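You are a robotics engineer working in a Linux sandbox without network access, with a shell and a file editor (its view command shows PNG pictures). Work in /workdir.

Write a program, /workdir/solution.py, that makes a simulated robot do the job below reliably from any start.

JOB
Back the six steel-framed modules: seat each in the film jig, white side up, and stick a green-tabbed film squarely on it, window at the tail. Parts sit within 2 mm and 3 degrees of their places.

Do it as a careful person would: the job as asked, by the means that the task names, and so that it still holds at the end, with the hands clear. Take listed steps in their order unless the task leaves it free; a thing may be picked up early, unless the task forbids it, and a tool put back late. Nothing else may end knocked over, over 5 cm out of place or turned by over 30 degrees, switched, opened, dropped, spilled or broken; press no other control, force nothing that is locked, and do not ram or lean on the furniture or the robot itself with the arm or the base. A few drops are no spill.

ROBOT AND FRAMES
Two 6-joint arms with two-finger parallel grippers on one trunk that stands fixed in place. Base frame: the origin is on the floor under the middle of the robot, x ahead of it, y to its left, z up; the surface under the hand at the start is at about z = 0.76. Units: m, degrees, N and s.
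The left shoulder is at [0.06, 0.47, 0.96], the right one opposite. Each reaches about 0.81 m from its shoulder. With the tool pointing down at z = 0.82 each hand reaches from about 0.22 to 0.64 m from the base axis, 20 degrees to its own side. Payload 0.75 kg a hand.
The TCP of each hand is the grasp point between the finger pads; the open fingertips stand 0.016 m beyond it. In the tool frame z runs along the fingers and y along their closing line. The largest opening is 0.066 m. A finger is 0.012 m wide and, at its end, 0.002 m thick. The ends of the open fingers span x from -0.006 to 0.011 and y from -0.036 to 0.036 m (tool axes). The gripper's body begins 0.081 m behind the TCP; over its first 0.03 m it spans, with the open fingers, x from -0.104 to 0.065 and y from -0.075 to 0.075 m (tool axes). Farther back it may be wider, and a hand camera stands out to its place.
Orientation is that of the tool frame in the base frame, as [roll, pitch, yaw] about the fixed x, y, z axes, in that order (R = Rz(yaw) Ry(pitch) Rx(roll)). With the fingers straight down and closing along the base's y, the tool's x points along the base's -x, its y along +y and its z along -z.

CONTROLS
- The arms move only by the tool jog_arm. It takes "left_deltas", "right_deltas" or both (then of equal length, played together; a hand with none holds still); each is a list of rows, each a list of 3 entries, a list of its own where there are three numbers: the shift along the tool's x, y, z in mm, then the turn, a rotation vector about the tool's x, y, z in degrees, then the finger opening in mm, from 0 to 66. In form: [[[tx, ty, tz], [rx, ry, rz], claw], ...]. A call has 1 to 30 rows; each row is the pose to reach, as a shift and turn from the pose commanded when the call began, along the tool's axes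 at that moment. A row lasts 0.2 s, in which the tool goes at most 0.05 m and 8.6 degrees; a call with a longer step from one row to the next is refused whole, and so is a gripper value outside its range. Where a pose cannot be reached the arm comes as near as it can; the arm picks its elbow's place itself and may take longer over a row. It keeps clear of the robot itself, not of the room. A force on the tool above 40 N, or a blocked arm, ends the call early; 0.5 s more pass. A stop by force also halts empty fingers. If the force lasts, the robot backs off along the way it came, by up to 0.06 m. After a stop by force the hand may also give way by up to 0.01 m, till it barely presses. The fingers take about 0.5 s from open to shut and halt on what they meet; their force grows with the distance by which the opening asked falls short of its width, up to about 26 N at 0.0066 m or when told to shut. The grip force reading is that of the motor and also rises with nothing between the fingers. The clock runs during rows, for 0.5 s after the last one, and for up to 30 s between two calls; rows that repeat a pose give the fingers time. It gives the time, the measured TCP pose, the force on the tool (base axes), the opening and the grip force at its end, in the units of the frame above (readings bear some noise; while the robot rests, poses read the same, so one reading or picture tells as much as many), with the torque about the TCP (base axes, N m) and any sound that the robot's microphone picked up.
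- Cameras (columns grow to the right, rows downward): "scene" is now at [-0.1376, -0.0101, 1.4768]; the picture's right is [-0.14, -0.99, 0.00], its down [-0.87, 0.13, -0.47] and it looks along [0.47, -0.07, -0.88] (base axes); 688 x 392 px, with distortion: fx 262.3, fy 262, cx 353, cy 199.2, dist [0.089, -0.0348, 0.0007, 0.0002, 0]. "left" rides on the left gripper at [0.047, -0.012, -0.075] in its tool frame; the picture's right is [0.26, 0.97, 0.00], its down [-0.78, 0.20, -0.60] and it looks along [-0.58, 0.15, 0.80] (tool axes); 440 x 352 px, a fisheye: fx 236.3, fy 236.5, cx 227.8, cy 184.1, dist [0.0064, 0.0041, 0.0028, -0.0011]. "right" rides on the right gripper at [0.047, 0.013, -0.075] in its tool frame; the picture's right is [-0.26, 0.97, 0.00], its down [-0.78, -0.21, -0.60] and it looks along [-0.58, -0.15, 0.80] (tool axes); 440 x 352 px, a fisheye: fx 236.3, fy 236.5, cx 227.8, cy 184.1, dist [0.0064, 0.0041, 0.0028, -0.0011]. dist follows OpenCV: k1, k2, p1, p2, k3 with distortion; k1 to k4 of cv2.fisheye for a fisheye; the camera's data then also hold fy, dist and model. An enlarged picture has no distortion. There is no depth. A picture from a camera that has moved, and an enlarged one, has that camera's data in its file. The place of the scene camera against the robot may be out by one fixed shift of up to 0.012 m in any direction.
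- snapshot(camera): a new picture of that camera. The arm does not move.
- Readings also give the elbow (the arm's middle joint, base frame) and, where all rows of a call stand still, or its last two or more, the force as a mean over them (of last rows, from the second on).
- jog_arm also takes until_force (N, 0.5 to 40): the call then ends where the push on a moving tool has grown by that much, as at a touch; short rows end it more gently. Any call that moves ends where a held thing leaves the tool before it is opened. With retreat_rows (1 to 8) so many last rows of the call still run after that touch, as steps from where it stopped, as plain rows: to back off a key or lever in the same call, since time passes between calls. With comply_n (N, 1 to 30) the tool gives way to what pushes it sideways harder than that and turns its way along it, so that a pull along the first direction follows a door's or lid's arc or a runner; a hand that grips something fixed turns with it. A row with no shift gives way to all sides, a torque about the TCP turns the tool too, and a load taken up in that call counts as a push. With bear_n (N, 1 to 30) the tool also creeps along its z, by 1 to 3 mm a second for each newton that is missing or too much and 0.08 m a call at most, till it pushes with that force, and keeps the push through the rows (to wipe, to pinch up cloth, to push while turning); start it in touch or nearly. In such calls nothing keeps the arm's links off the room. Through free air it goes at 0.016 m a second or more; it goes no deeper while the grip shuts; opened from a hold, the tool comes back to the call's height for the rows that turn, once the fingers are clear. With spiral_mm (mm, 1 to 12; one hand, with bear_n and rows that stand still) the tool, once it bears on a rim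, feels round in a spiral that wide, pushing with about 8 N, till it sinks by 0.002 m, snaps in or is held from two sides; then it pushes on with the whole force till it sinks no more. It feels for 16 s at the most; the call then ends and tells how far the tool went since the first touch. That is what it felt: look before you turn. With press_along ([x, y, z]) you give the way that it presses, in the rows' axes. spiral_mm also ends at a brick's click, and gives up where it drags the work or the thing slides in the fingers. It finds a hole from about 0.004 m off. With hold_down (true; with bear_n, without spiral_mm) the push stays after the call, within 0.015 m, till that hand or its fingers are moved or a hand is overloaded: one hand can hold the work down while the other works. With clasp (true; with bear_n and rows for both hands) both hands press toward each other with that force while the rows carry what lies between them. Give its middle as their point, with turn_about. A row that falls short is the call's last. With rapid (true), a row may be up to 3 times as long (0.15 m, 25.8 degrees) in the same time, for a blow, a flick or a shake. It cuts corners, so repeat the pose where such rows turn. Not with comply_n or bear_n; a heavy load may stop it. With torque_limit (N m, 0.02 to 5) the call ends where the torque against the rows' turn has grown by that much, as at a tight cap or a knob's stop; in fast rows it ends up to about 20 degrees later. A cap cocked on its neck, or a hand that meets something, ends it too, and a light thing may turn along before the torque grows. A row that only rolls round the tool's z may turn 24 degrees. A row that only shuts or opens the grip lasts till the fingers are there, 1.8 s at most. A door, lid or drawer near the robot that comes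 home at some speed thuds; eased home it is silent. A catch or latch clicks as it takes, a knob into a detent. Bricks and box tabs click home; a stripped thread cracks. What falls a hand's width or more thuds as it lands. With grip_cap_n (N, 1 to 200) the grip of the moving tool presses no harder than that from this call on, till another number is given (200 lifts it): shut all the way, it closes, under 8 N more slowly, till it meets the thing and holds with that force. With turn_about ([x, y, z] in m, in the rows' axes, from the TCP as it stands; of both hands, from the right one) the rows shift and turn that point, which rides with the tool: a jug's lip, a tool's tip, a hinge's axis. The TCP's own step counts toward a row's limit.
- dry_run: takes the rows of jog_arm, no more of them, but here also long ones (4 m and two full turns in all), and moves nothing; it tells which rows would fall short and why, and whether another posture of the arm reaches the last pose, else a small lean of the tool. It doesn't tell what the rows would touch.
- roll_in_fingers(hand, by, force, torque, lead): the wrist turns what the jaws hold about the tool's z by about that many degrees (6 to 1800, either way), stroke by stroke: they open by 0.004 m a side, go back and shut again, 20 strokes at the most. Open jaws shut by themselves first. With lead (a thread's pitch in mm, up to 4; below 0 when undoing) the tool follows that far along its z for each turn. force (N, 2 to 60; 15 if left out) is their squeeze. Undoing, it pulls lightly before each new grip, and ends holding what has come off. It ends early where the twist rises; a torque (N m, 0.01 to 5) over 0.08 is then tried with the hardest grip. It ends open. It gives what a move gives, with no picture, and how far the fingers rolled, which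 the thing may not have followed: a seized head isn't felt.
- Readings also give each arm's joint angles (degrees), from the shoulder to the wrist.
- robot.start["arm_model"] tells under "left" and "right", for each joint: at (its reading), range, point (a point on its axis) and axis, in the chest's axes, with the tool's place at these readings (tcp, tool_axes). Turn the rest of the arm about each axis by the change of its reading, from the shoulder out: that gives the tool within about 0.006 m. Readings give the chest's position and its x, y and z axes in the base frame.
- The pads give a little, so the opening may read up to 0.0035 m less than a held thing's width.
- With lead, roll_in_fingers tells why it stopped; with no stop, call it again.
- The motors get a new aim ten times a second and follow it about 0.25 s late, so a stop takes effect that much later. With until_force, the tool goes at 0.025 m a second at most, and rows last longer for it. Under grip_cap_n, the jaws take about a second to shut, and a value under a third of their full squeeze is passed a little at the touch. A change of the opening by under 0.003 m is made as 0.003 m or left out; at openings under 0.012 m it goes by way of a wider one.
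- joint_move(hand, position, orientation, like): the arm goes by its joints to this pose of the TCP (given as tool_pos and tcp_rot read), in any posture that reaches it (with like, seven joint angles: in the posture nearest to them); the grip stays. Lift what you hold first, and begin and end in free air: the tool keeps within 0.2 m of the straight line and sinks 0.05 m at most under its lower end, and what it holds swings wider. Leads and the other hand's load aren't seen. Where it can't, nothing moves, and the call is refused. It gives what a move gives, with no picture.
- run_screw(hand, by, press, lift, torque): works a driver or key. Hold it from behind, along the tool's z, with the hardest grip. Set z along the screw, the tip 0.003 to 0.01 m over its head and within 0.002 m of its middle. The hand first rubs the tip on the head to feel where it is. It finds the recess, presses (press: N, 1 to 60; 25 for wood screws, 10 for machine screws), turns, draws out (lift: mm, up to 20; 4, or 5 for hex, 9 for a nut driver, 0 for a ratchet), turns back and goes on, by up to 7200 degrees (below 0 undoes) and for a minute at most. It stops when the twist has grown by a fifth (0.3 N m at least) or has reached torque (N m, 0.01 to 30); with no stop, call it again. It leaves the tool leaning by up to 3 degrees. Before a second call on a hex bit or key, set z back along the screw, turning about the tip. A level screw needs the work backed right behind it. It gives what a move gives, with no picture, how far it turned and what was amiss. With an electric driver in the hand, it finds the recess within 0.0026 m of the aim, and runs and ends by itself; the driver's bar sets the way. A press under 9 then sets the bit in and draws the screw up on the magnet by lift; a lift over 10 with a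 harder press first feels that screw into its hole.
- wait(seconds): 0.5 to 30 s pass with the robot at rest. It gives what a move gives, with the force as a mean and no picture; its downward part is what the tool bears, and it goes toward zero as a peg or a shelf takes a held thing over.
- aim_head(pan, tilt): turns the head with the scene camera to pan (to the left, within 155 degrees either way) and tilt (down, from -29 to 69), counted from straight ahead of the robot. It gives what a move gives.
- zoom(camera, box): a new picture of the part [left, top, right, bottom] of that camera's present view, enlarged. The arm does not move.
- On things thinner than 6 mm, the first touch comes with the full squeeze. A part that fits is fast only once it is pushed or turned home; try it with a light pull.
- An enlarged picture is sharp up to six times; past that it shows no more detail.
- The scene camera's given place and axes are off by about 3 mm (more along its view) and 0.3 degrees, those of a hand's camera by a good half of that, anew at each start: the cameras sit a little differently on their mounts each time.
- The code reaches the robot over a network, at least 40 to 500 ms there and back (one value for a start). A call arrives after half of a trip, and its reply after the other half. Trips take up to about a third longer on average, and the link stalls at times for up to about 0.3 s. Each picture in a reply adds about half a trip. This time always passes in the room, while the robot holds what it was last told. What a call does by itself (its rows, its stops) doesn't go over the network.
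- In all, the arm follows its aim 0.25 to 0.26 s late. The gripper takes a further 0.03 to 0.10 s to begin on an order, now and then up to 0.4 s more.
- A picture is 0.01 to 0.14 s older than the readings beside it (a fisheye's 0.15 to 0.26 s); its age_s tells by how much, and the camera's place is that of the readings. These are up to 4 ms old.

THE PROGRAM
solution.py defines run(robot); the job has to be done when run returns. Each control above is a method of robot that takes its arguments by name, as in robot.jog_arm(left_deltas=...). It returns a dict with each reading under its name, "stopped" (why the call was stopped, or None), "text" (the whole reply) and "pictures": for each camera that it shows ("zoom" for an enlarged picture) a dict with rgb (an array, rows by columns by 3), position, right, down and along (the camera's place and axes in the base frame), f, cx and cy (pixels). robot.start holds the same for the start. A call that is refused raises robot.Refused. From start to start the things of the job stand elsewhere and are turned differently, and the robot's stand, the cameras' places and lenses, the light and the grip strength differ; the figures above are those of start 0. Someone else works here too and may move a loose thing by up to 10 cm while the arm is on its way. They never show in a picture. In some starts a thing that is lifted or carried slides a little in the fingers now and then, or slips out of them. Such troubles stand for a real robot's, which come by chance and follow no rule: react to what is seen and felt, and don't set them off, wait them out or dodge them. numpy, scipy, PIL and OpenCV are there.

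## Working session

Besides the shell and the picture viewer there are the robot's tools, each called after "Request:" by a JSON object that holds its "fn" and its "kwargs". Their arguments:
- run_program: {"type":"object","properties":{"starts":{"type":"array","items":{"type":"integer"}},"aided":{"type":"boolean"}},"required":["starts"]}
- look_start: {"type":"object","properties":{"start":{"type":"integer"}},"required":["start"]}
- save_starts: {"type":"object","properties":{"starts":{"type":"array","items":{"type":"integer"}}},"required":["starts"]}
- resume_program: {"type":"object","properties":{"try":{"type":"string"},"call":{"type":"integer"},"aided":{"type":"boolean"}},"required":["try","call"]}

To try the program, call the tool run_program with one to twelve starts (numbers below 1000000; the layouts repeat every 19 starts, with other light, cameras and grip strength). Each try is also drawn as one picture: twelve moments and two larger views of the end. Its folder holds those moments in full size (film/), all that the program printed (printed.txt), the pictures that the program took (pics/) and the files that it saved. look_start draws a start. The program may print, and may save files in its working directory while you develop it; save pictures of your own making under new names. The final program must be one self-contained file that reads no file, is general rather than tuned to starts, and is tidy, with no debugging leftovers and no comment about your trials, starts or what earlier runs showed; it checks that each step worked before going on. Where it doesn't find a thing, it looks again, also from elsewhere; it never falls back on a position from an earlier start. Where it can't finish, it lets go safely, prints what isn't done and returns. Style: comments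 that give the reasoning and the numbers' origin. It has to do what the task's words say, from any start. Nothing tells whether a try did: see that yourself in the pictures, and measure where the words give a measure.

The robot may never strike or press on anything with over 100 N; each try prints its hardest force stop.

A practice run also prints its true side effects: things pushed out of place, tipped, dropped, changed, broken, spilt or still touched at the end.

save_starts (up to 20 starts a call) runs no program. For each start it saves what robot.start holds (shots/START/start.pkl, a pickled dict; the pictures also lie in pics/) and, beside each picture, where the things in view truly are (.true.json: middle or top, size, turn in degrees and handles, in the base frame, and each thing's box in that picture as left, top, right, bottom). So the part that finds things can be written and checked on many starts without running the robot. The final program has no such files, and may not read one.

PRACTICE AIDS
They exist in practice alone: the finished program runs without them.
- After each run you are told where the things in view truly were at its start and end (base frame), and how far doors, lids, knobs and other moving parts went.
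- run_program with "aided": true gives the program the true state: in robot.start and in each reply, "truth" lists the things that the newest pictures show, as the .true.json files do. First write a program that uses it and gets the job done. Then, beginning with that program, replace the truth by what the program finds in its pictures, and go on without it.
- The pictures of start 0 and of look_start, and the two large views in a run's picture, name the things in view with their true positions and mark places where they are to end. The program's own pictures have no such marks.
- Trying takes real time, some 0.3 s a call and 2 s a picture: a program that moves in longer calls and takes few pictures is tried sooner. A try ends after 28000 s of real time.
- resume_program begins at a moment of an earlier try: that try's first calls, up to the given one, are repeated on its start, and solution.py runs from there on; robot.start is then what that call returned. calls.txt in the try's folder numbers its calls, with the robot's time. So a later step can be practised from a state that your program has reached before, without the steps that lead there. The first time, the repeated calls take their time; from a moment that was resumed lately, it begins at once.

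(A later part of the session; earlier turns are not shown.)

```bash
cd /workdir; cat src/4_arm.py
```

```text
# ---------------------------------------------------------------- the arms

class Linkage:
    """An arm's geometry. Its six angles are the heading of the arm's plane, the upper arm's
    slope, the elbow's bend, and the wrist's roll, pitch and roll."""

    AXES = np.array([(0, 0, 1), (0, -1, 0), (0, 1, 0), (1, 0, 0), (0, 1, 0), (1, 0, 0)])
    # The joints' ranges less a margin; the pitch keeps 20 degrees off the wrist's singularity.
    LOW = np.array([-120, 9.0, 10, -160, 20, -170]) * DEG
    HIGH = np.array([120, 150, 150, 160, 120, 170]) * DEG

    def __init__(self, start, side):
        model = start["arm_model"][side]
        chest = from_axes(start["chest position"], start["chest axes"])
        joints = apply(chest, [*model["point"], model["tcp"]])[[1, 3, 5, 7]]
        self.shoulder = joints[0]
        self.upper, self.fore, self.hand = norm(np.diff(joints, axis=0))

    def frames(self, angles):
        """The frame after each joint, and the tool's."""
        links = [self.shoulder] + [(length, 0, 0) for length in (0, self.upper, self.fore, 0, 0)]
        steps = [pose(link, angles[..., i, None] * self.AXES[i]) for i, link in enumerate(links)]
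        steps.append(pose((self.hand, 0, 0), (0, np.pi / 2, 0)))
        return list(itertools.accumulate(steps, np.matmul))

    def tool(self, angles):
        return self.frames(angles)[-1]

    def jacobian(self, angles):
        """The tool's twist per turn of each joint."""
        *frames, tool = self.frames(angles)
        return np.array([adjoint(inverse(tool) @ frame)[:, 3:] @ axis
                         for frame, axis in zip(frames, self.AXES)]).T

    def angles(self, tool):
        """The angles for poses of the tool; out of reach they leave the arm straight."""
        wrist = tool[..., :3, 3] - self.hand * tool[..., :3, 2] - self.shoulder
        (x, y, z), a, b = np.moveaxis(wrist, -1, 0), self.upper, self.fore
        heading = np.arctan2(y, x)
        bend = np.arccos(np.clip((norm(wrist) ** 2 - a * a - b * b) / (2 * a * b), -1, 1))
        slope = np.arctan2(z, np.hypot(x, y)) + np.arctan2(b * np.sin(bend), a + b * np.cos(bend))
        m = (pose(turn=np.multiply.outer(slope - bend, (0, 1, 0)))
             @ pose(turn=np.multiply.outer(-heading, (0, 0, 1)))
             @ tool @ pose(turn=(0, -np.pi / 2, 0)))
        return np.stack([heading, slope, bend, np.arctan2(m[..., 1, 0], -m[..., 2, 0]),
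                         np.arccos(np.clip(m[..., 0, 0], -1, 1)),
                         np.arctan2(m[..., 0, 1], m[..., 0, 2])], axis=-1)

    def room(self, angles):
        """How far the joint nearest to its limit is from it."""
        return np.minimum(angles - self.LOW, self.HIGH - angles).min(axis=-1)


class Deviation:
    """A Kalman filter for how far the true hand lies from its reading. Its states are an offset
    in each joint, the sag of shoulder and elbow, a shift of the base, and a twist of the tool
    that holds only nearby. Their spreads add up to the "some mm and 2 to 6 degrees" given."""

    NEARBY = spread(2.0, 0.6)

    def __init__(self, linkage):
        self.linkage, self.last = linkage, None
        self.state = np.zeros(17)
        self.covariance = np.zeros((17, 17))
        self.covariance[:11, :11] = np.diag(np.r_[[1.0 * DEG] * 3, [2.5 * DEG] * 3,
                                                  [1.0 * DEG] * 2, [7 * MM] * 3] ** 2)
        self.covariance[11:, 11:] = self.NEARBY

    @staticmethod
    def _levers(angles):
        """The load on shoulder and elbow, as a share of that on a level arm."""
        upper, fore = np.cos(angles[..., 1]), np.cos(angles[..., 1] - angles[..., 2])
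        return np.stack([(upper + fore) / 2, fore], axis=-1)

    def _offsets(self, angles):
        return self.state[:6] + self._levers(angles) * self.state[6:8] @ np.eye(6)[1:3]

    def _effect(self, angles):
        """The tool's twist per unit of each state."""
        joints = self.linkage.jacobian(angles)
        shift = np.vstack([self.linkage.tool(angles)[:3, :3].T, np.zeros((3, 3))])
        return np.hstack([joints, joints[:, 1:3] * self._levers(angles), shift, np.eye(6)])

    def true(self, angles):
        tool = self.linkage.tool(angles + self._offsets(angles))
        return pose(self.state[8:11]) @ twisted(tool, self.state[11:])

    def angles(self, true):
        """The angles that are read where the tool truly has this pose."""
        tool = pose(-self.state[8:11]) @ true @ inverse(twisted(np.eye(4), self.state[11:]))
        angles = self.linkage.angles(tool)
        return angles - self._offsets(angles - self._offsets(angles))

    def doubt(self, angles):
        """Lets the nearby part fade with the way gone, and gives the covariance of the twist."""
        tool = self.linkage.tool(angles)
        if self.last is not None:
            step = twist_between(self.last, tool)
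            kept = np.exp(-norm(step[:3]) / 0.3 - norm(step[3:]) / 1.0 - 0.003)
            fade = np.r_[np.ones(11), np.full(6, kept)]
            self.state *= fade
            self.covariance *= np.outer(fade, fade)
            self.covariance[11:, 11:] += (1 - kept ** 2) * self.NEARBY
        self.last = tool
        effect = self._effect(angles)
        return effect @ self.covariance @ effect.T

    def learn(self, angles, seen, covariance):
        effect = self._effect(angles)
        gain = self.covariance @ effect.T @ inverse(effect @ self.covariance @ effect.T + covariance)
        self.state = self.state + gain @ twist_between(self.true(angles), seen)
        self.covariance = self.covariance - gain @ effect @ self.covariance


class Arm:
    """Moves one arm to true poses. Friction makes each joint trail its command by a lag that
    depends on the way it turns, so commands lead by that lag, which is learnt as the arm goes."""

    # Lags as measured in free air at half a metre's reach, turning down and turning up.
    LAGS = np.array([[-0.16, 0.35, -0.9, -0.15, -0.15, -0.1],
                     [0.16, 1.9, -0.15, 0.15, 0.15, 0.1]]) * DEG
    # Errors under these are left alone; they move the fingertips by 0.3 mm or so.
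    CLOSE = np.array([0.04, 0.04, 0.06, 0.1, 0.1, 0.2]) * DEG
    # N m per radian of lag, from the force read while pressing on the jig.
    STIFFNESS = np.array([255, 290, 255, 100, 100, 100])

    def __init__(self, robot, side):
        self.robot, self.side = robot, side
        self.linkage = Linkage(robot.start, side)
        self.deviation = Deviation(self.linkage)
        self.lags, self.ways = self.LAGS.copy(), np.zeros(6)
        self.claw, self.command, self.doubt = FULL_OPENING, None, None
        self._read(robot.start)
        self.whole = robot.start["pictures"][side]
        self.mount = self.given_mount = inverse(self.reading) @ camera_of(self.whole)

    def _read(self, reply):
        turn = Rotation.from_euler("xyz", reply[self.side + "_tcp_rot"], degrees=True)
        self.reading = pose(reply[self.side + "_tool_pos"], turn.as_rotvec())
        self.opening = reply[self.side + "_gripper_width"] / MM
        self.reply = reply

    @property
    def angles(self):
        return self.linkage.angles(self.reading)

    @property
    def pose(self):
        return self.deviation.true(self.angles)

    def room_at(self, true):
        return self.linkage.room(self.deviation.angles(true))

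    def set_command(self, reading):
        """An absolute move. Jogs are relative to the command, which this makes known."""
        turn = Rotation.from_matrix(reading[:3, :3]).as_euler("xyz", degrees=True)
        self._read(self.robot.joint_move(
            hand=self.side, position=reading[:3, 3].tolist(), orientation=turn.tolist(),
            like=self.reply[self.side + "_joint angles"]))
        self.command, self.ways = self.linkage.angles(reading), np.zeros(6)

    def _rows_needed(self, path, shift_mm, turn_deg):
        """For each leg of a path of joint angles, its length in rows of this size."""
        poses = self.linkage.tool(path)
        steps = twist_between(poses[:-1], poses[1:])
        return np.maximum(norm(steps[:, :3]) / (shift_mm * MM),
                          norm(steps[:, 3:]) / (turn_deg * DEG))

    def _jog(self, commands):
        """Sends joint commands as rows: 30 to a call, none over 50 mm or 8.6 degrees.
        A row that fell short would leave the command unknown, so each call is tried dry first."""
        path = np.vstack([self.command, commands])
        counts = self._rows_needed(path, 46, 8).astype(int) + 1
        commands = np.vstack([np.linspace(a, b, count + 1)[1:]
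                              for a, b, count in zip(path, path[1:], counts)])
        for call in np.array_split(commands, np.ceil(len(commands) / 30)):
            steps = twist_between(self.linkage.tool(self.command), self.linkage.tool(call))
            rows = {self.side + "_deltas": [
                [(step[:3] / MM).tolist(), (step[3:] / DEG).tolist(), float(self.claw)]
                for step in steps]}
            if "fall short" in self.robot.dry_run(**rows)["text"]:
                raise Trouble(f"the way is out of the {self.side} hand's reach")
            self._read(self.robot.jog_arm(**rows))
            self.command = call[-1]
            if self.reply["stopped"]:
                self.command, self.ways = self.angles, np.zeros(6)
                raise Trouble(self.reply["stopped"])
            if np.abs(self.command - self.angles).max() > 5 * DEG:
                raise Trouble(f"the {self.side} arm does not follow its command")

    def _load(self, angles):
        """Factors on the lags: lifting the shoulder takes more the farther out the hand is."""
        factors = np.ones((2, 6))
        factors[1, 1] = apart(self.linkage.tool(angles), pose(self.linkage.shoulder)) / 0.5
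        return factors

    def _follow(self, path, learn=True):
        """Goes through these joint angles, a row each, and rests for two rows."""
        at = self.angles
        lead, moved, commands = self.command - at, np.zeros(6, bool), []
        for angles in np.clip(path, Linkage.LOW - 0.5 * DEG, Linkage.HIGH + 3 * DEG):
            step = np.where(np.abs(angles - at) > self.CLOSE, angles - at, 0)
            down, up = self.lags * self._load(angles)
            # A joint that goes on the same way keeps its present lag for the first degree.
            kept = np.exp(-np.abs(step) / DEG) * ((step == 0) | (step * self.ways > 0))
            lead = kept * lead + (1 - kept) * np.where(step > 0, up, down)
            self.ways = np.where(step == 0, self.ways, np.sign(step))
            at, moved = at + step, moved | (step != 0)
            commands.append(at + lead)
        self._jog(commands + commands[-1:] * 2)
        if learn:
            miss = np.clip((self.command - self.angles) / self._load(at) - self.lags, -DEG, DEG)
            self.lags = np.clip(self.lags + 0.25 * miss * (moved & (self.ways == [[-1], [1]])),
                                self.LAGS - DEG, self.LAGS + DEG)

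    def line(self, goal, touching=False):
        """Moves straight to the true pose: at 40 mm a second, or at 15 where it ends in touch."""
        start = self.pose
        twist = twist_between(start, goal)
        count = int(max(norm(twist[:3]) / ((3 if touching else 8) * MM),
                        norm(twist[3:]) / (4 * DEG))) + 1
        poses = twisted(start, np.outer(np.arange(1, count + 1) / count, twist))
        self._follow(self.deviation.angles(poses), learn=not touching)

    def settle(self, goal, within_mm):
        """Moves straight to the true pose and corrects what the friction left over sideways."""
        for tries_left in (4, 3, 2, 1, 0):
            miss = apply(self.pose, TIP) - apply(goal, TIP)
            turn = norm(twist_between(self.pose, goal)[3:])
            if norm(miss[:2]) < within_mm * MM and abs(miss[2]) < 1.5 * MM and turn < 0.7 * DEG:
                return
            if tries_left:
                self.line(goal)
        if norm(miss) > 4 * MM:
            raise Trouble(f"the {self.side} hand does not get to its place")

    def travel(self, goal, lack):
        """Goes by the joints, lifted on the way by the height that lack(poses) asks for."""
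        start, end = self.angles, self.deviation.angles(goal)
        poses = self.deviation.true(np.linspace(start, end, 41))
        # The lift falls off gently to either side of where it is needed.
        way = np.r_[0, np.cumsum(apart(poses[:-1], poses[1:]))]
        lift = (lack(poses) - 0.3 * np.maximum(np.abs(way - way[:, None]) - 20 * MM, 0)).max(axis=1)
        path = np.vstack([start, self.deviation.angles(raised(poses, np.maximum(lift, 0))), end])
        rows = np.r_[0, np.cumsum(self._rows_needed(path, 26, 6.5) + 1e-6)]
        # It starts and stops gently, and is at 130 mm a second half way.
        at = rows[-1] * (1 - np.cos(np.linspace(0, np.pi, int(1.57 * rows[-1]) + 3)[1:])) / 2
        self._follow(np.transpose([np.interp(at, rows, joint) for joint in path.T]))

    def grip(self, claw):
        """Five rows outlast the fingers' delay and their half second of travel."""
        self.claw = claw
        self._jog([self.command] * 5)

    def press(self, newtons):
        """Pushes the fingertips straight down for a second, by the lags that this force takes."""
        force = self.pose[:3, :3].T @ (0, 0, -newtons)
        lags = self.linkage.jacobian(self.angles).T @ np.r_[force, np.cross(TIP, force)]
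        shares = [0.25, 0.5, 0.75] + [1] * 6 + [0.5, 0]
        self._jog(self.command + np.outer(shares, lags / self.STIFFNESS))

    def look(self, points):
        """A picture of these points from the hand, with its camera where it is believed to be.
        The box stays within 35 degrees of the fingertips, where the camera sees past the hand."""
        left, top, right, bottom = window(self.whole, apply(inverse(self.pose @ self.mount), points))
        frame = [int(v) for v in np.clip([left, top, right, bottom], (60, 0, 300, 170),
                                         (160, 60, 400, 260))]
        view = View(self.robot.zoom(camera=self.side, box=frame)["pictures"]["zoom"])
        self.reading = view.camera @ inverse(self.given_mount)
        self.doubt = self.deviation.doubt(self.angles)
        view.camera = self.pose @ self.mount
        return view

    def hide_fingers(self, view):
        for solid in finger_solids(self.opening):
            view.hide(apply(self.pose, solid))

    def calibrate(self, view):
        """The camera sits some 2 mm off its given place; the fingertips show by how much."""
        fit = view.fit(fingertips_shape(self.opening), self.pose, self.pose, spread(3, 0.1), 16)
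        if fit.share > 0.5:
            self.mount = inverse(fit.pose) @ view.camera
            view.camera = self.pose @ self.mount
        return fit.share > 0.5

    def expect(self, T, covariance):
        """The covariance of where a thing will seem to be, given the doubt about the hand."""
        carry = adjoint(inverse(T) @ self.pose)
        return covariance + carry @ self.doubt @ carry.T

    def orient(self, view, fit, T, covariance):
        """Learns from a thing that is known to be at T, and gives its pose as seen after that."""
        seen = inverse(view.camera) @ fit.pose
        carry = adjoint(inverse(self.pose) @ fit.pose)
        blur = inverse(fit.information + inverse(spread(100, 30)))
        self.deviation.learn(self.angles, T @ inverse(fit.pose) @ self.pose,
                             carry @ (covariance + blur) @ carry.T)
        view.camera = self.pose @ self.mount
        return view.camera @ seen
```

```bash
cd /workdir; cat src/5_survey.py src/6_plan.py
```

```text
# ---------------------------------------------------------------- the bench from above

# Stacks of trays with other work begin this far behind the jig's middle.
TRAYS = 0.22


class Part:
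    """A module or a film. Its nest is set only once a hand's camera has seen it seated there."""

    def __init__(self, kind, T):
        self.kind, self.pose, self.nest, self.pressed = kind, T, None, False

    @property
    def tab(self):
        return apply(self.pose, self.kind.tab)[:2]


def identify(view, kind, tab):
    """The pose of the part whose coloured tab shows at this point, or None.
    The tab fixes where it lies; every turn is tried, level and tipped by 18 degrees."""
    tips = [(0, 0, 0)] + [(18 * DEG * np.cos(a), 18 * DEG * np.sin(a), 0)
                          for a in np.arange(0, 360, 60) * DEG]
    guesses = np.array([shifts(pose(tab, (0, 0, yaw)), 4 * MM, 4 * MM) @ pose(turn=tip)
                        @ pose(-kind.tab) for yaw in np.arange(0, 360, 10) * DEG for tip in tips])
    scores = np.array([view.match(kind.shape, group).max() for group in guesses])
    found = []
    for group in guesses[np.argsort(-scores)[:6]]:
        start = view.search(kind.shape, group, spread((1.5, 1.5, 1), (3, 3, 3)))
        expected = level((*start[:2, 3], kind.usual_z), yaw_of(start))
        fit = view.fit(kind.shape, start, expected, spread((10, 10, 8), 15))
        found.append((fit.share + view.match(kind.shape, fit.pose[None])[0], fit.pose))
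    merit, T = max(found, key=lambda item: item[0])
    # The finished sample lies on a yellow card and is not part of the job.
    on_card = view.share("yellow", apply(T, ring(40, 31) * MM)) > 0.25
    return T if merit > 0.9 and not on_card else None


def parts_in(view, wanted, known):
    """The parts, beside the known ones, whose tabs show at points that wanted(point) accepts."""
    parts = []
    for kind in KINDS:
        for tab in view.blobs(kind.colour, kind.usual_z + kind.tab[2]):
            fresh = all(norm(part.tab - tab[:2]) > 18 * MM
                        for part in known + parts if part.kind is kind)
            T = identify(view, kind, tab) if fresh and wanted(tab) else None
            if T is not None:
                parts.append(Part(kind, T))
    return parts


def lies_at(view, kind, T):
    """Whether the head's camera sees such a part within 2.5 mm and 3 degrees of T."""
    fit = view.fit(kind.shape, T, T, spread((3, 3, 0.3), (0.2, 0.2, 3)), 7)
    return (fit.share > 0.45 and view.match(kind.shape, fit.pose[None])[0] > 0.4
            and apart(fit.pose, T) < 2.5 * MM and abs(twist_between(T, fit.pose)[5]) < 3 * DEG)


class Overview:
    """The head's camera. It is set right on the jig, which is level and of known height;
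    the shift that remains is the same for all things, and the arms learn it."""

    # Middles of the close views, from the jig: first the row it stands in, then round about.
    TILE = np.array([0.26, 0.30])
    TILES = [(0, 0), (0, 1), (0, -1), (0, 2), (0, -2), (1, 0), (1, 1), (1, -1),
             (-1, 0), (-1, 1), (-1, -1)]

    def __init__(self, robot):
        self.robot, self.correction = robot, np.eye(4)
        self.whole = self.jig = None
        self.tall = []

    def look(self, middle, half):
        corners = np.array(rectangle(*np.transpose([middle - half, middle + half]), JIG_Z))
        frame = window(self.whole, apply(inverse(camera_of(self.whole)), corners))
        view = View(self.robot.zoom(camera="scene", box=frame)["pictures"]["zoom"])
        view.camera = self.correction @ view.camera
        return view

    def look_at_jig(self, jig):
        return self.look(jig[:2, 3], np.array([0.14, 0.17]))

    def find_jig(self):
        """Looks ahead, then to either side; 50 degrees down meets the bench at arm's length."""
        for pan in (0, 30, -30):
            self.robot.aim_head(pan=pan, tilt=50)
            self.whole = self.robot.snapshot(camera="scene")["pictures"]["scene"]
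            middle = 0.5 * np.array([np.cos(pan * DEG), np.sin(pan * DEG)])
            wide = self.look(middle, np.array([0.3, 0.5]))
            # Each orange patch may be a pedestal, and the jig's middle is near one.
            guesses = [level(point, yaw) @ pose((-x, -y, 0))
                       for point in wide.blobs("orange", JIG_Z - 3 * MM) for x, y in NESTS[:2]
                       for yaw in np.arange(0, 360, 10) * DEG]
            if not guesses:
                continue
            rough = wide.search(JIG, raised(np.array(guesses), 3 * MM), spread((3, 3, 0), (0, 0, 2)))
            view = self.look_at_jig(rough)
            rough = view.search(JIG, shifts(rough, 8 * MM, 2 * MM, (0, 180)),
                                spread((1, 1, 0), (0, 0, 1)))
            fit = view.fit(JIG, rough, rough, spread(15, (0.3, 0.3, 3)))
            if fit.share > 0.5:
                self.jig = level((*fit.pose[:2, 3], JIG_Z), yaw_of(fit.pose))
                self.correction = self.jig @ inverse(fit.pose)
                # The gel stick stands upright behind the row, its blue band 85 mm over the bench.
                self.tall = [point for point in wide.blobs("blue", BENCH_Z + 85 * MM)
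                             if point[0] > self.jig[0, 3] + 0.1]
                return True
        return False

    def find_parts(self, known, enough):
        """Searches tile by tile for more parts till enough(parts) holds; gives the views too."""
        parts, views = list(known), []
        for tile in self.TILES:
            middle = self.jig[:2, 3] + tile * self.TILE

            def wanted(tab):
                return ((np.abs(tab[:2] - middle) <= self.TILE / 2 + 5 * MM).all()
                        and tab[0] < self.jig[0, 3] + TRAYS)

            # A part reaches 80 mm from its tab.
            views.append(self.look(middle, self.TILE / 2 + 80 * MM))
            parts += parts_in(views[-1], wanted, parts)
            if enough(parts):
                break
        return parts, views


# ---------------------------------------------------------------- planning
# Neither arm reaches all nests, and a grip that reaches one may not suit the way a part lies.
# So a part goes in hops, each with one arm and one grasp, and is put down in between:
# on a vacated pad of the holder, on the film plate, or in a nest that is still empty.

class Heights:
    """Maps of how high things stand, with a cell to the millimetre. The one for the fingers has
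    1.5 mm to spare round each thing, the one for the gripper's body and for travel 9 mm."""

    SIZE = np.array([1000, 1700])

    def __init__(self, jig, solids):
        self.origin = jig[:2, 3] - self.SIZE / 2 * MM
        # Fingertips may touch the bare bench; the body keeps over all that lies flat on it.
        self.fine = np.full(self.SIZE, BENCH_Z - 3 * MM, np.float32)
        self.wide = np.full(self.SIZE, JIG_Z - 2 * MM, np.float32)
        for solid in sorted(solids, key=lambda solid: solid[:, 2].max()):
            hull, top = cv2.convexHull(self._cells(solid)[:, ::-1].copy()), solid[:, 2].max()
            for heights, margin in [(self.fine, 3), (self.wide, 18)][:1 + (top > JIG_Z - 2 * MM)]:
                cv2.fillConvexPoly(heights, hull, top)
                cv2.polylines(heights, [hull], True, top, margin)
        self.wide[self.SIZE[0] // 2 + round(TRAYS / MM):] = BENCH_Z + 0.2
        # The robot keeps its hands out of a box round its own base, as dry runs show.
        self.wide[:max(0, round((0.175 - self.origin[0]) / MM))] = 0.92

    def _cells(self, points):
        cells = np.rint((points[..., :2] - self.origin) / MM).astype(np.int32)
        return np.clip(cells, 0, self.SIZE - 1).astype(np.int32)

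    def _depth(self, heights, tools, points):
        points = apply(tools, points)
        cells = self._cells(points)
        return (heights[cells[..., 0], cells[..., 1]] - points[..., 2]).max(axis=-1)

    def lack(self, tools, fingers):
        """How much higher the tool would have to be for 1 mm under the fingers, 4 under the body."""
        return np.maximum(0, np.maximum(self._depth(self.fine, tools, fingers) + 1 * MM,
                                        self._depth(self.wide, tools, BODY) + 4 * MM))

    def lack_on_way(self, tools, points):
        """The same in travel, where the arm strays by up to a centimetre: 18 mm under all."""
        return self._depth(self.wide, tools, np.vstack([points, BODY])) + 18 * MM


class Place:
    """Where a part lies (part) or may be put. In a nest, level is what the nest has to hold
    before: 0 nothing, 1 a module. A lean tips the part while the fingers have it there."""

    def __init__(self, T, part=None, nest=None, level=0, lean=None, cost=0):
        self.pose, self.part, self.nest, self.level, self.cost = T, part, nest, level, cost
        self.leaning = lean is not None
        self.lean = lean if self.leaning else np.eye(4)
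        self.held = T @ self.lean


class Bench:
    """What is known of the things on the bench."""

    def __init__(self):
        self.jig, self.fixed, self.parts, self.spots = None, [], [], {kind: [] for kind in KINDS}

    def furnish(self, jig, tall):
        self.jig, self.fixed = jig, [apply(jig, solid) for solid in jig_solids()]
        self.fixed += [box((-22, 22), (-22, 22), (0, 35)) + point for point in tall]

    def seat(self, nest):
        """The pose of a module in this nest, and of the film on it."""
        return self.jig @ pose((*NESTS[nest], MODULE_THICK))

    def levels(self):
        return tuple(sum(part.nest == nest for part in self.parts) for nest in range(len(NESTS)))

    def seated(self, kind):
        return [part for part in self.parts if part.kind is kind and part.nest is not None]

    def loose(self):
        return [part for part in self.parts if part.nest is None]

    def note_spots(self, views):
        """Places to put a part down: the holder's pads and the film plate. Both are pale and
        stand over the bench, and level parts that lie on them show where, and how high."""
        def pale(point):
            return (max(view.share("light", point[None]) for view in views) > 0.5
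                    or any(part.kind.covers(part.pose, point, 2 * MM) for part in self.loose()))

        lying = {kind: [part.pose for part in self.loose() if part.kind is kind
                        and tilt_of(part.pose) < 4 * DEG and self.off_jig(kind, part.pose)
                        and abs(part.pose[2, 3] - kind.usual_z) < 6 * MM] for kind in KINDS}
        pads = [T for T in self.spots[MODULE][::2] if pale(T[:3, 3])]
        pads += [level((*T[:2, 3], np.median(lying[MODULE], axis=0)[2, 3]), yaw_of(T))
                 for T in lying[MODULE] if all(apart(T, pad) > 30 * MM for pad in pads)]
        self.spots[MODULE] = [pad @ level((0, 0, 0), yaw) for pad in pads for yaw in (0, np.pi)]
        if lying[FILM] and not self.spots[FILM]:
            middle = pose(np.median(lying[FILM], axis=0)[:3, 3])
            self.spots[FILM] = [T for T in shifts(middle, 0.12, 30 * MM, (0, 90, -90))
                                if self.off_jig(FILM, T)
                                and all(pale(point) for point in apply(T, ring(40, 30, 0, 20) * MM))]

    def off_jig(self, kind, T):
        local, (low, high) = apply(inverse(self.jig) @ T, kind.points)[:, :2], np.transpose(PLATE)
        return ((local < low * MM) | (local > high * MM)).any(axis=1).all()

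    def heights(self, parts):
        return Heights(self.jig, self.fixed + [apply(part.pose, solid) for part in parts
                                               for solid in part.kind.solids])

    def others(self, part):
        return [other for other in self.parts if other is not part]

    def overlapping(self, kind, T):
        """The loose parts that come within 3 mm of a part at T or of the fingers that hold it."""
        fingers = apply(kind.grasps[kind.grasp_costs.argmin()], kind.fingers[kind.fingers[:, 2] > 0])
        points = apply(T, np.vstack([kind.points, fingers]))
        return [part for part in self.loose() if apart(part.pose, T) < 0.13
                and part.kind.covers(part.pose, points, 3 * MM).any()]

    def on_top_of(self, part):
        """The loose parts that lie on this one."""
        points = apply(part.pose, part.kind.points)

        def lies_on(other):
            shared = points[other.kind.covers(other.pose, points, -2 * MM)]
            return len(shared) > 1 and apply(inverse(other.pose), shared)[:, 2].mean() < 0

        return [other for other in self.loose() if other is not part and lies_on(other)]

    def places(self, kind):
        """Costs are in the units of a hop, which counts 10."""
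        parts = [part for part in self.loose() if part.kind is kind and not self.on_top_of(part)]
        places = [Place(part.pose, part) for part in parts] + [Place(T) for T in self.spots[kind]]
        if kind is FILM:
            places += [Place(part.pose, part, lean=lean, cost=cost)
                       for part in parts for lean, cost in FILM_LEANS]
        for nest in range(len(NESTS)):
            seat, level = self.seat(nest), KINDS.index(kind)
            places.append(Place(seat, nest=nest, level=level))
            places += [Place(seat, nest=nest, level=level, lean=lean, cost=cost)
                       for lean, cost in LEANS[kind]]
            if kind is FILM:
                places.append(Place(raised(seat, -MODULE_THICK), nest=nest, cost=3))
        return places


# The farthest nests can lie just out of a level part's reach. A film is then set down on its
# head edge and a module on an edge of the pedestal, and each tips home between the posts.
# In the same way, leaning fingers tip a far film up as they pinch its tab.
FILM_LEANS = [(turned_about((-36.5, 0, 0), (0, -a * DEG, 0)), 6 + a) for a in (4, 8, 12, 18, 24)]
LEANS = {FILM: FILM_LEANS[:3],
         MODULE: [(turned_about((0, -np.sign(a) * 18, -3), (a * DEG, 0, 0)), 6 + abs(a))
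                  for a in (-10, -5, 5, 10)]}


class Planner:
    HOP = 10
    # A part may be let go this far over its seat, just clear of the posts, which guide it.
    DROP = 10 * MM

    def __init__(self, bench):
        self.bench, self.arms, self.failures = bench, [], []

    def tool_costs(self, arm, tools, heights, fingers, allowance):
        """The cost of each pose of the tool: it grows near the joints' limits, where the pose has
        to be raised to clear things, and near poses at which something went wrong before."""
        room = arm.room_at(tools)
        costs = np.where(room > 0, 12 * np.exp(-np.abs(room) / (3 * DEG)), np.inf)
        usable = np.flatnonzero(room > 0)
        if len(usable):
            lack = heights.lack(tools[usable], fingers)
            costs[usable] += np.where(lack <= allowance, lack / MM, np.inf)
        for failed in self.failures:
            step = twist_between(failed, tools)
            costs += 6 * ((norm(step[:, :3]) < 15 * MM) & (norm(step[:, 3:]) < 12 * DEG))
        return costs

    def best_pointing(self, arms, points, fingers):
        """The arm and the pose of its tool that best bring the fingertips to one of the points."""
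        tools = (pose(points)[:, None] @ POINTING).reshape(-1, 4, 4)
        heights = self.bench.heights(self.bench.parts)
        costs = np.array([self.tool_costs(arm, tools, heights, fingers, 0) for arm in arms])
        costs += np.tile(POINTING_COSTS, len(points))
        if costs.min() == np.inf:
            raise Trouble("no hand reaches there")
        arm, tool = np.unravel_index(costs.argmin(), costs.shape)
        return arms[arm], tools[tool]

    def grasp_costs(self, kind, T, heights, allowance):
        """For a part at T: the cost of each arm with each grasp, in one row."""
        return np.concatenate([self.tool_costs(arm, T @ kind.grasps, heights, kind.fingers, allowance)
                               + kind.grasp_costs / 2 for arm in self.arms])

    def best_grasp(self, start, place):
        """The cost, arm and grasp of a hop, with all other parts where they are now."""
        kind, heights = start.part.kind, self.bench.heights(self.bench.others(start.part))
        costs = (self.grasp_costs(kind, start.held, heights, kind.slack)
                 + self.grasp_costs(kind, place.held, heights, self.DROP))
        arm, grasp = divmod(costs.argmin(), len(kind.grasps))
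        return costs.min(), self.arms[arm], kind.grasps[grasp]

    def next_hop(self):
        """The first hop (start, place) of the cheapest way to fill most nests, or None."""
        bench = self.bench
        heights = bench.heights(bench.seated(FILM))
        routes = [Routes(self, kind, heights) for kind in KINDS]
        while True:
            first, complete = self._search(routes)
            clearing = None if complete else self._clearing_hop(routes)
            if clearing or not first:
                return clearing
            route, source, target = first
            start, place = route.places[source], route.places[target]
            if not start.part:
                start = next(Place(part.pose, part) for part in bench.seated(MODULE)
                             if part.nest == start.nest)
            if self.best_grasp(start, place)[0] < np.inf:
                return start, place
            route.costs[source, target] = np.inf

    def _search(self, routes):
        """Dijkstra's search over what the nests hold; each step takes the handiest loose part."""
        levels, loose = self.bench.levels(), frozenset(self.bench.loose())
        in_way = set().union(*(route.in_way for route in routes))
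        queue, seen, order = [(0, 0, levels, loose, None)], set(), itertools.count(1)
        best, most = None, sum(levels)
        while queue and most < 2 * len(NESTS):
            cost, _, levels, loose, first = heapq.heappop(queue)
            if (levels, loose & in_way) in seen:
                continue
            seen.add((levels, loose & in_way))
            if sum(levels) > most:
                best, most = first, sum(levels)
            for route in routes:
                for step, source, target, after in route.steps(levels, loose, in_way):
                    # Films wait till all modules are seated, unless that costs a hop or more.
                    step += 2 * levels.count(0) * (route.kind is FILM)
                    heapq.heappush(queue, (cost + step, next(order), after,
                                           loose - {route.places[source].part},
                                           first or (route, source, target)))
        return best, most == 2 * len(NESTS)

    def _clearing_hop(self, routes):
        """A hop that takes a loose part off a nest or another part to a free spot, or None."""
        in_way = set().union(*(route.in_way for route in routes),
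                             *map(self.bench.on_top_of, self.bench.loose()))
        hops = [(route.costs[i, j], start, place) for route in routes
                for i, start in enumerate(route.places) if start.part in in_way
                for j, place in enumerate(route.places)
                if not place.part and place.nest is None and not route.blockers[j]]
        return next((hop for cost, *hop in sorted(hops, key=lambda hop: hop[0])
                     if cost < np.inf and self.best_grasp(*hop)[0] < np.inf), None)


class Routes:
    """The cost of a hop between any two places for one kind of part. Loose parts are left out
    of the heights here, since most of them will be gone by the time of a later hop."""

    def __init__(self, planner, kind, heights):
        bench = planner.bench
        self.kind, self.places, self.level = kind, bench.places(kind), KINDS.index(kind)
        self.blockers = [set(bench.overlapping(kind, place.pose)) for place in self.places]
        self.in_way = {part for place, parts in zip(self.places, self.blockers) for part in parts
                       if place.nest is not None and bench.levels()[place.nest] <= place.level}
        take, put = (np.array([planner.grasp_costs(kind, place.held, heights, allowance)
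                               for place in self.places])
                     for allowance in (kind.slack, planner.DROP))
        poses = np.array([place.pose for place in self.places])
        extra = np.array([place.cost for place in self.places])
        self.costs = ((take[:, None] + put).min(axis=2) + planner.HOP + extra[:, None] + extra
                      + 3 * apart(poses[:, None], poses))

    def steps(self, levels, loose, in_way):
        """Each way to fill a nest a level higher: cost, the first hop's places, levels after."""
        places = list(enumerate(self.places))
        groups = [([i for i, p in places if p.part in loose - in_way], loose)]
        groups += [([i], loose - {p.part}) for i, p in places if p.part in loose & in_way]
        if self.kind is MODULE:
            # A seated module without a film may go on to another nest.
            groups += [([i], loose) for i, p in places
                       if p.nest is not None and not p.leaning and levels[p.nest] == 1]
        for sources, left in groups:
            free = [(i, p) for i, p in places if not (p.part or self.blockers[i] & left)
                    and (p.nest is None or levels[p.nest] == p.level)]
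            if not sources:
                continue
            costs, first = self._cheapest(sources, [i for i, p in free
                                                    if p.level == 0 and not p.leaning])
            for i, goal in free:
                if goal.nest is not None and goal.level == self.level and costs[i] < np.inf:
                    source, after = self.places[first[i, 0]], list(levels)
                    after[goal.nest] += 1
                    if not source.part:
                        after[source.nest] -= 1
                    yield costs[i], *first[i], tuple(after)

    def _cheapest(self, sources, relays):
        """For each place the cost from any source by up to two relays, and that way's first hop."""
        costs = self.costs[sources].min(axis=0)
        first = np.c_[np.array(sources)[self.costs[sources].argmin(axis=0)], np.arange(len(costs))]
        for _ in range(2 if relays else 0):
            via = costs[relays, None] + self.costs[relays]
            better = via.min(axis=0) < costs
            first[better] = first[relays][via.argmin(axis=0)[better]]
            costs = np.minimum(costs, via.min(axis=0))
        return costs, first
```

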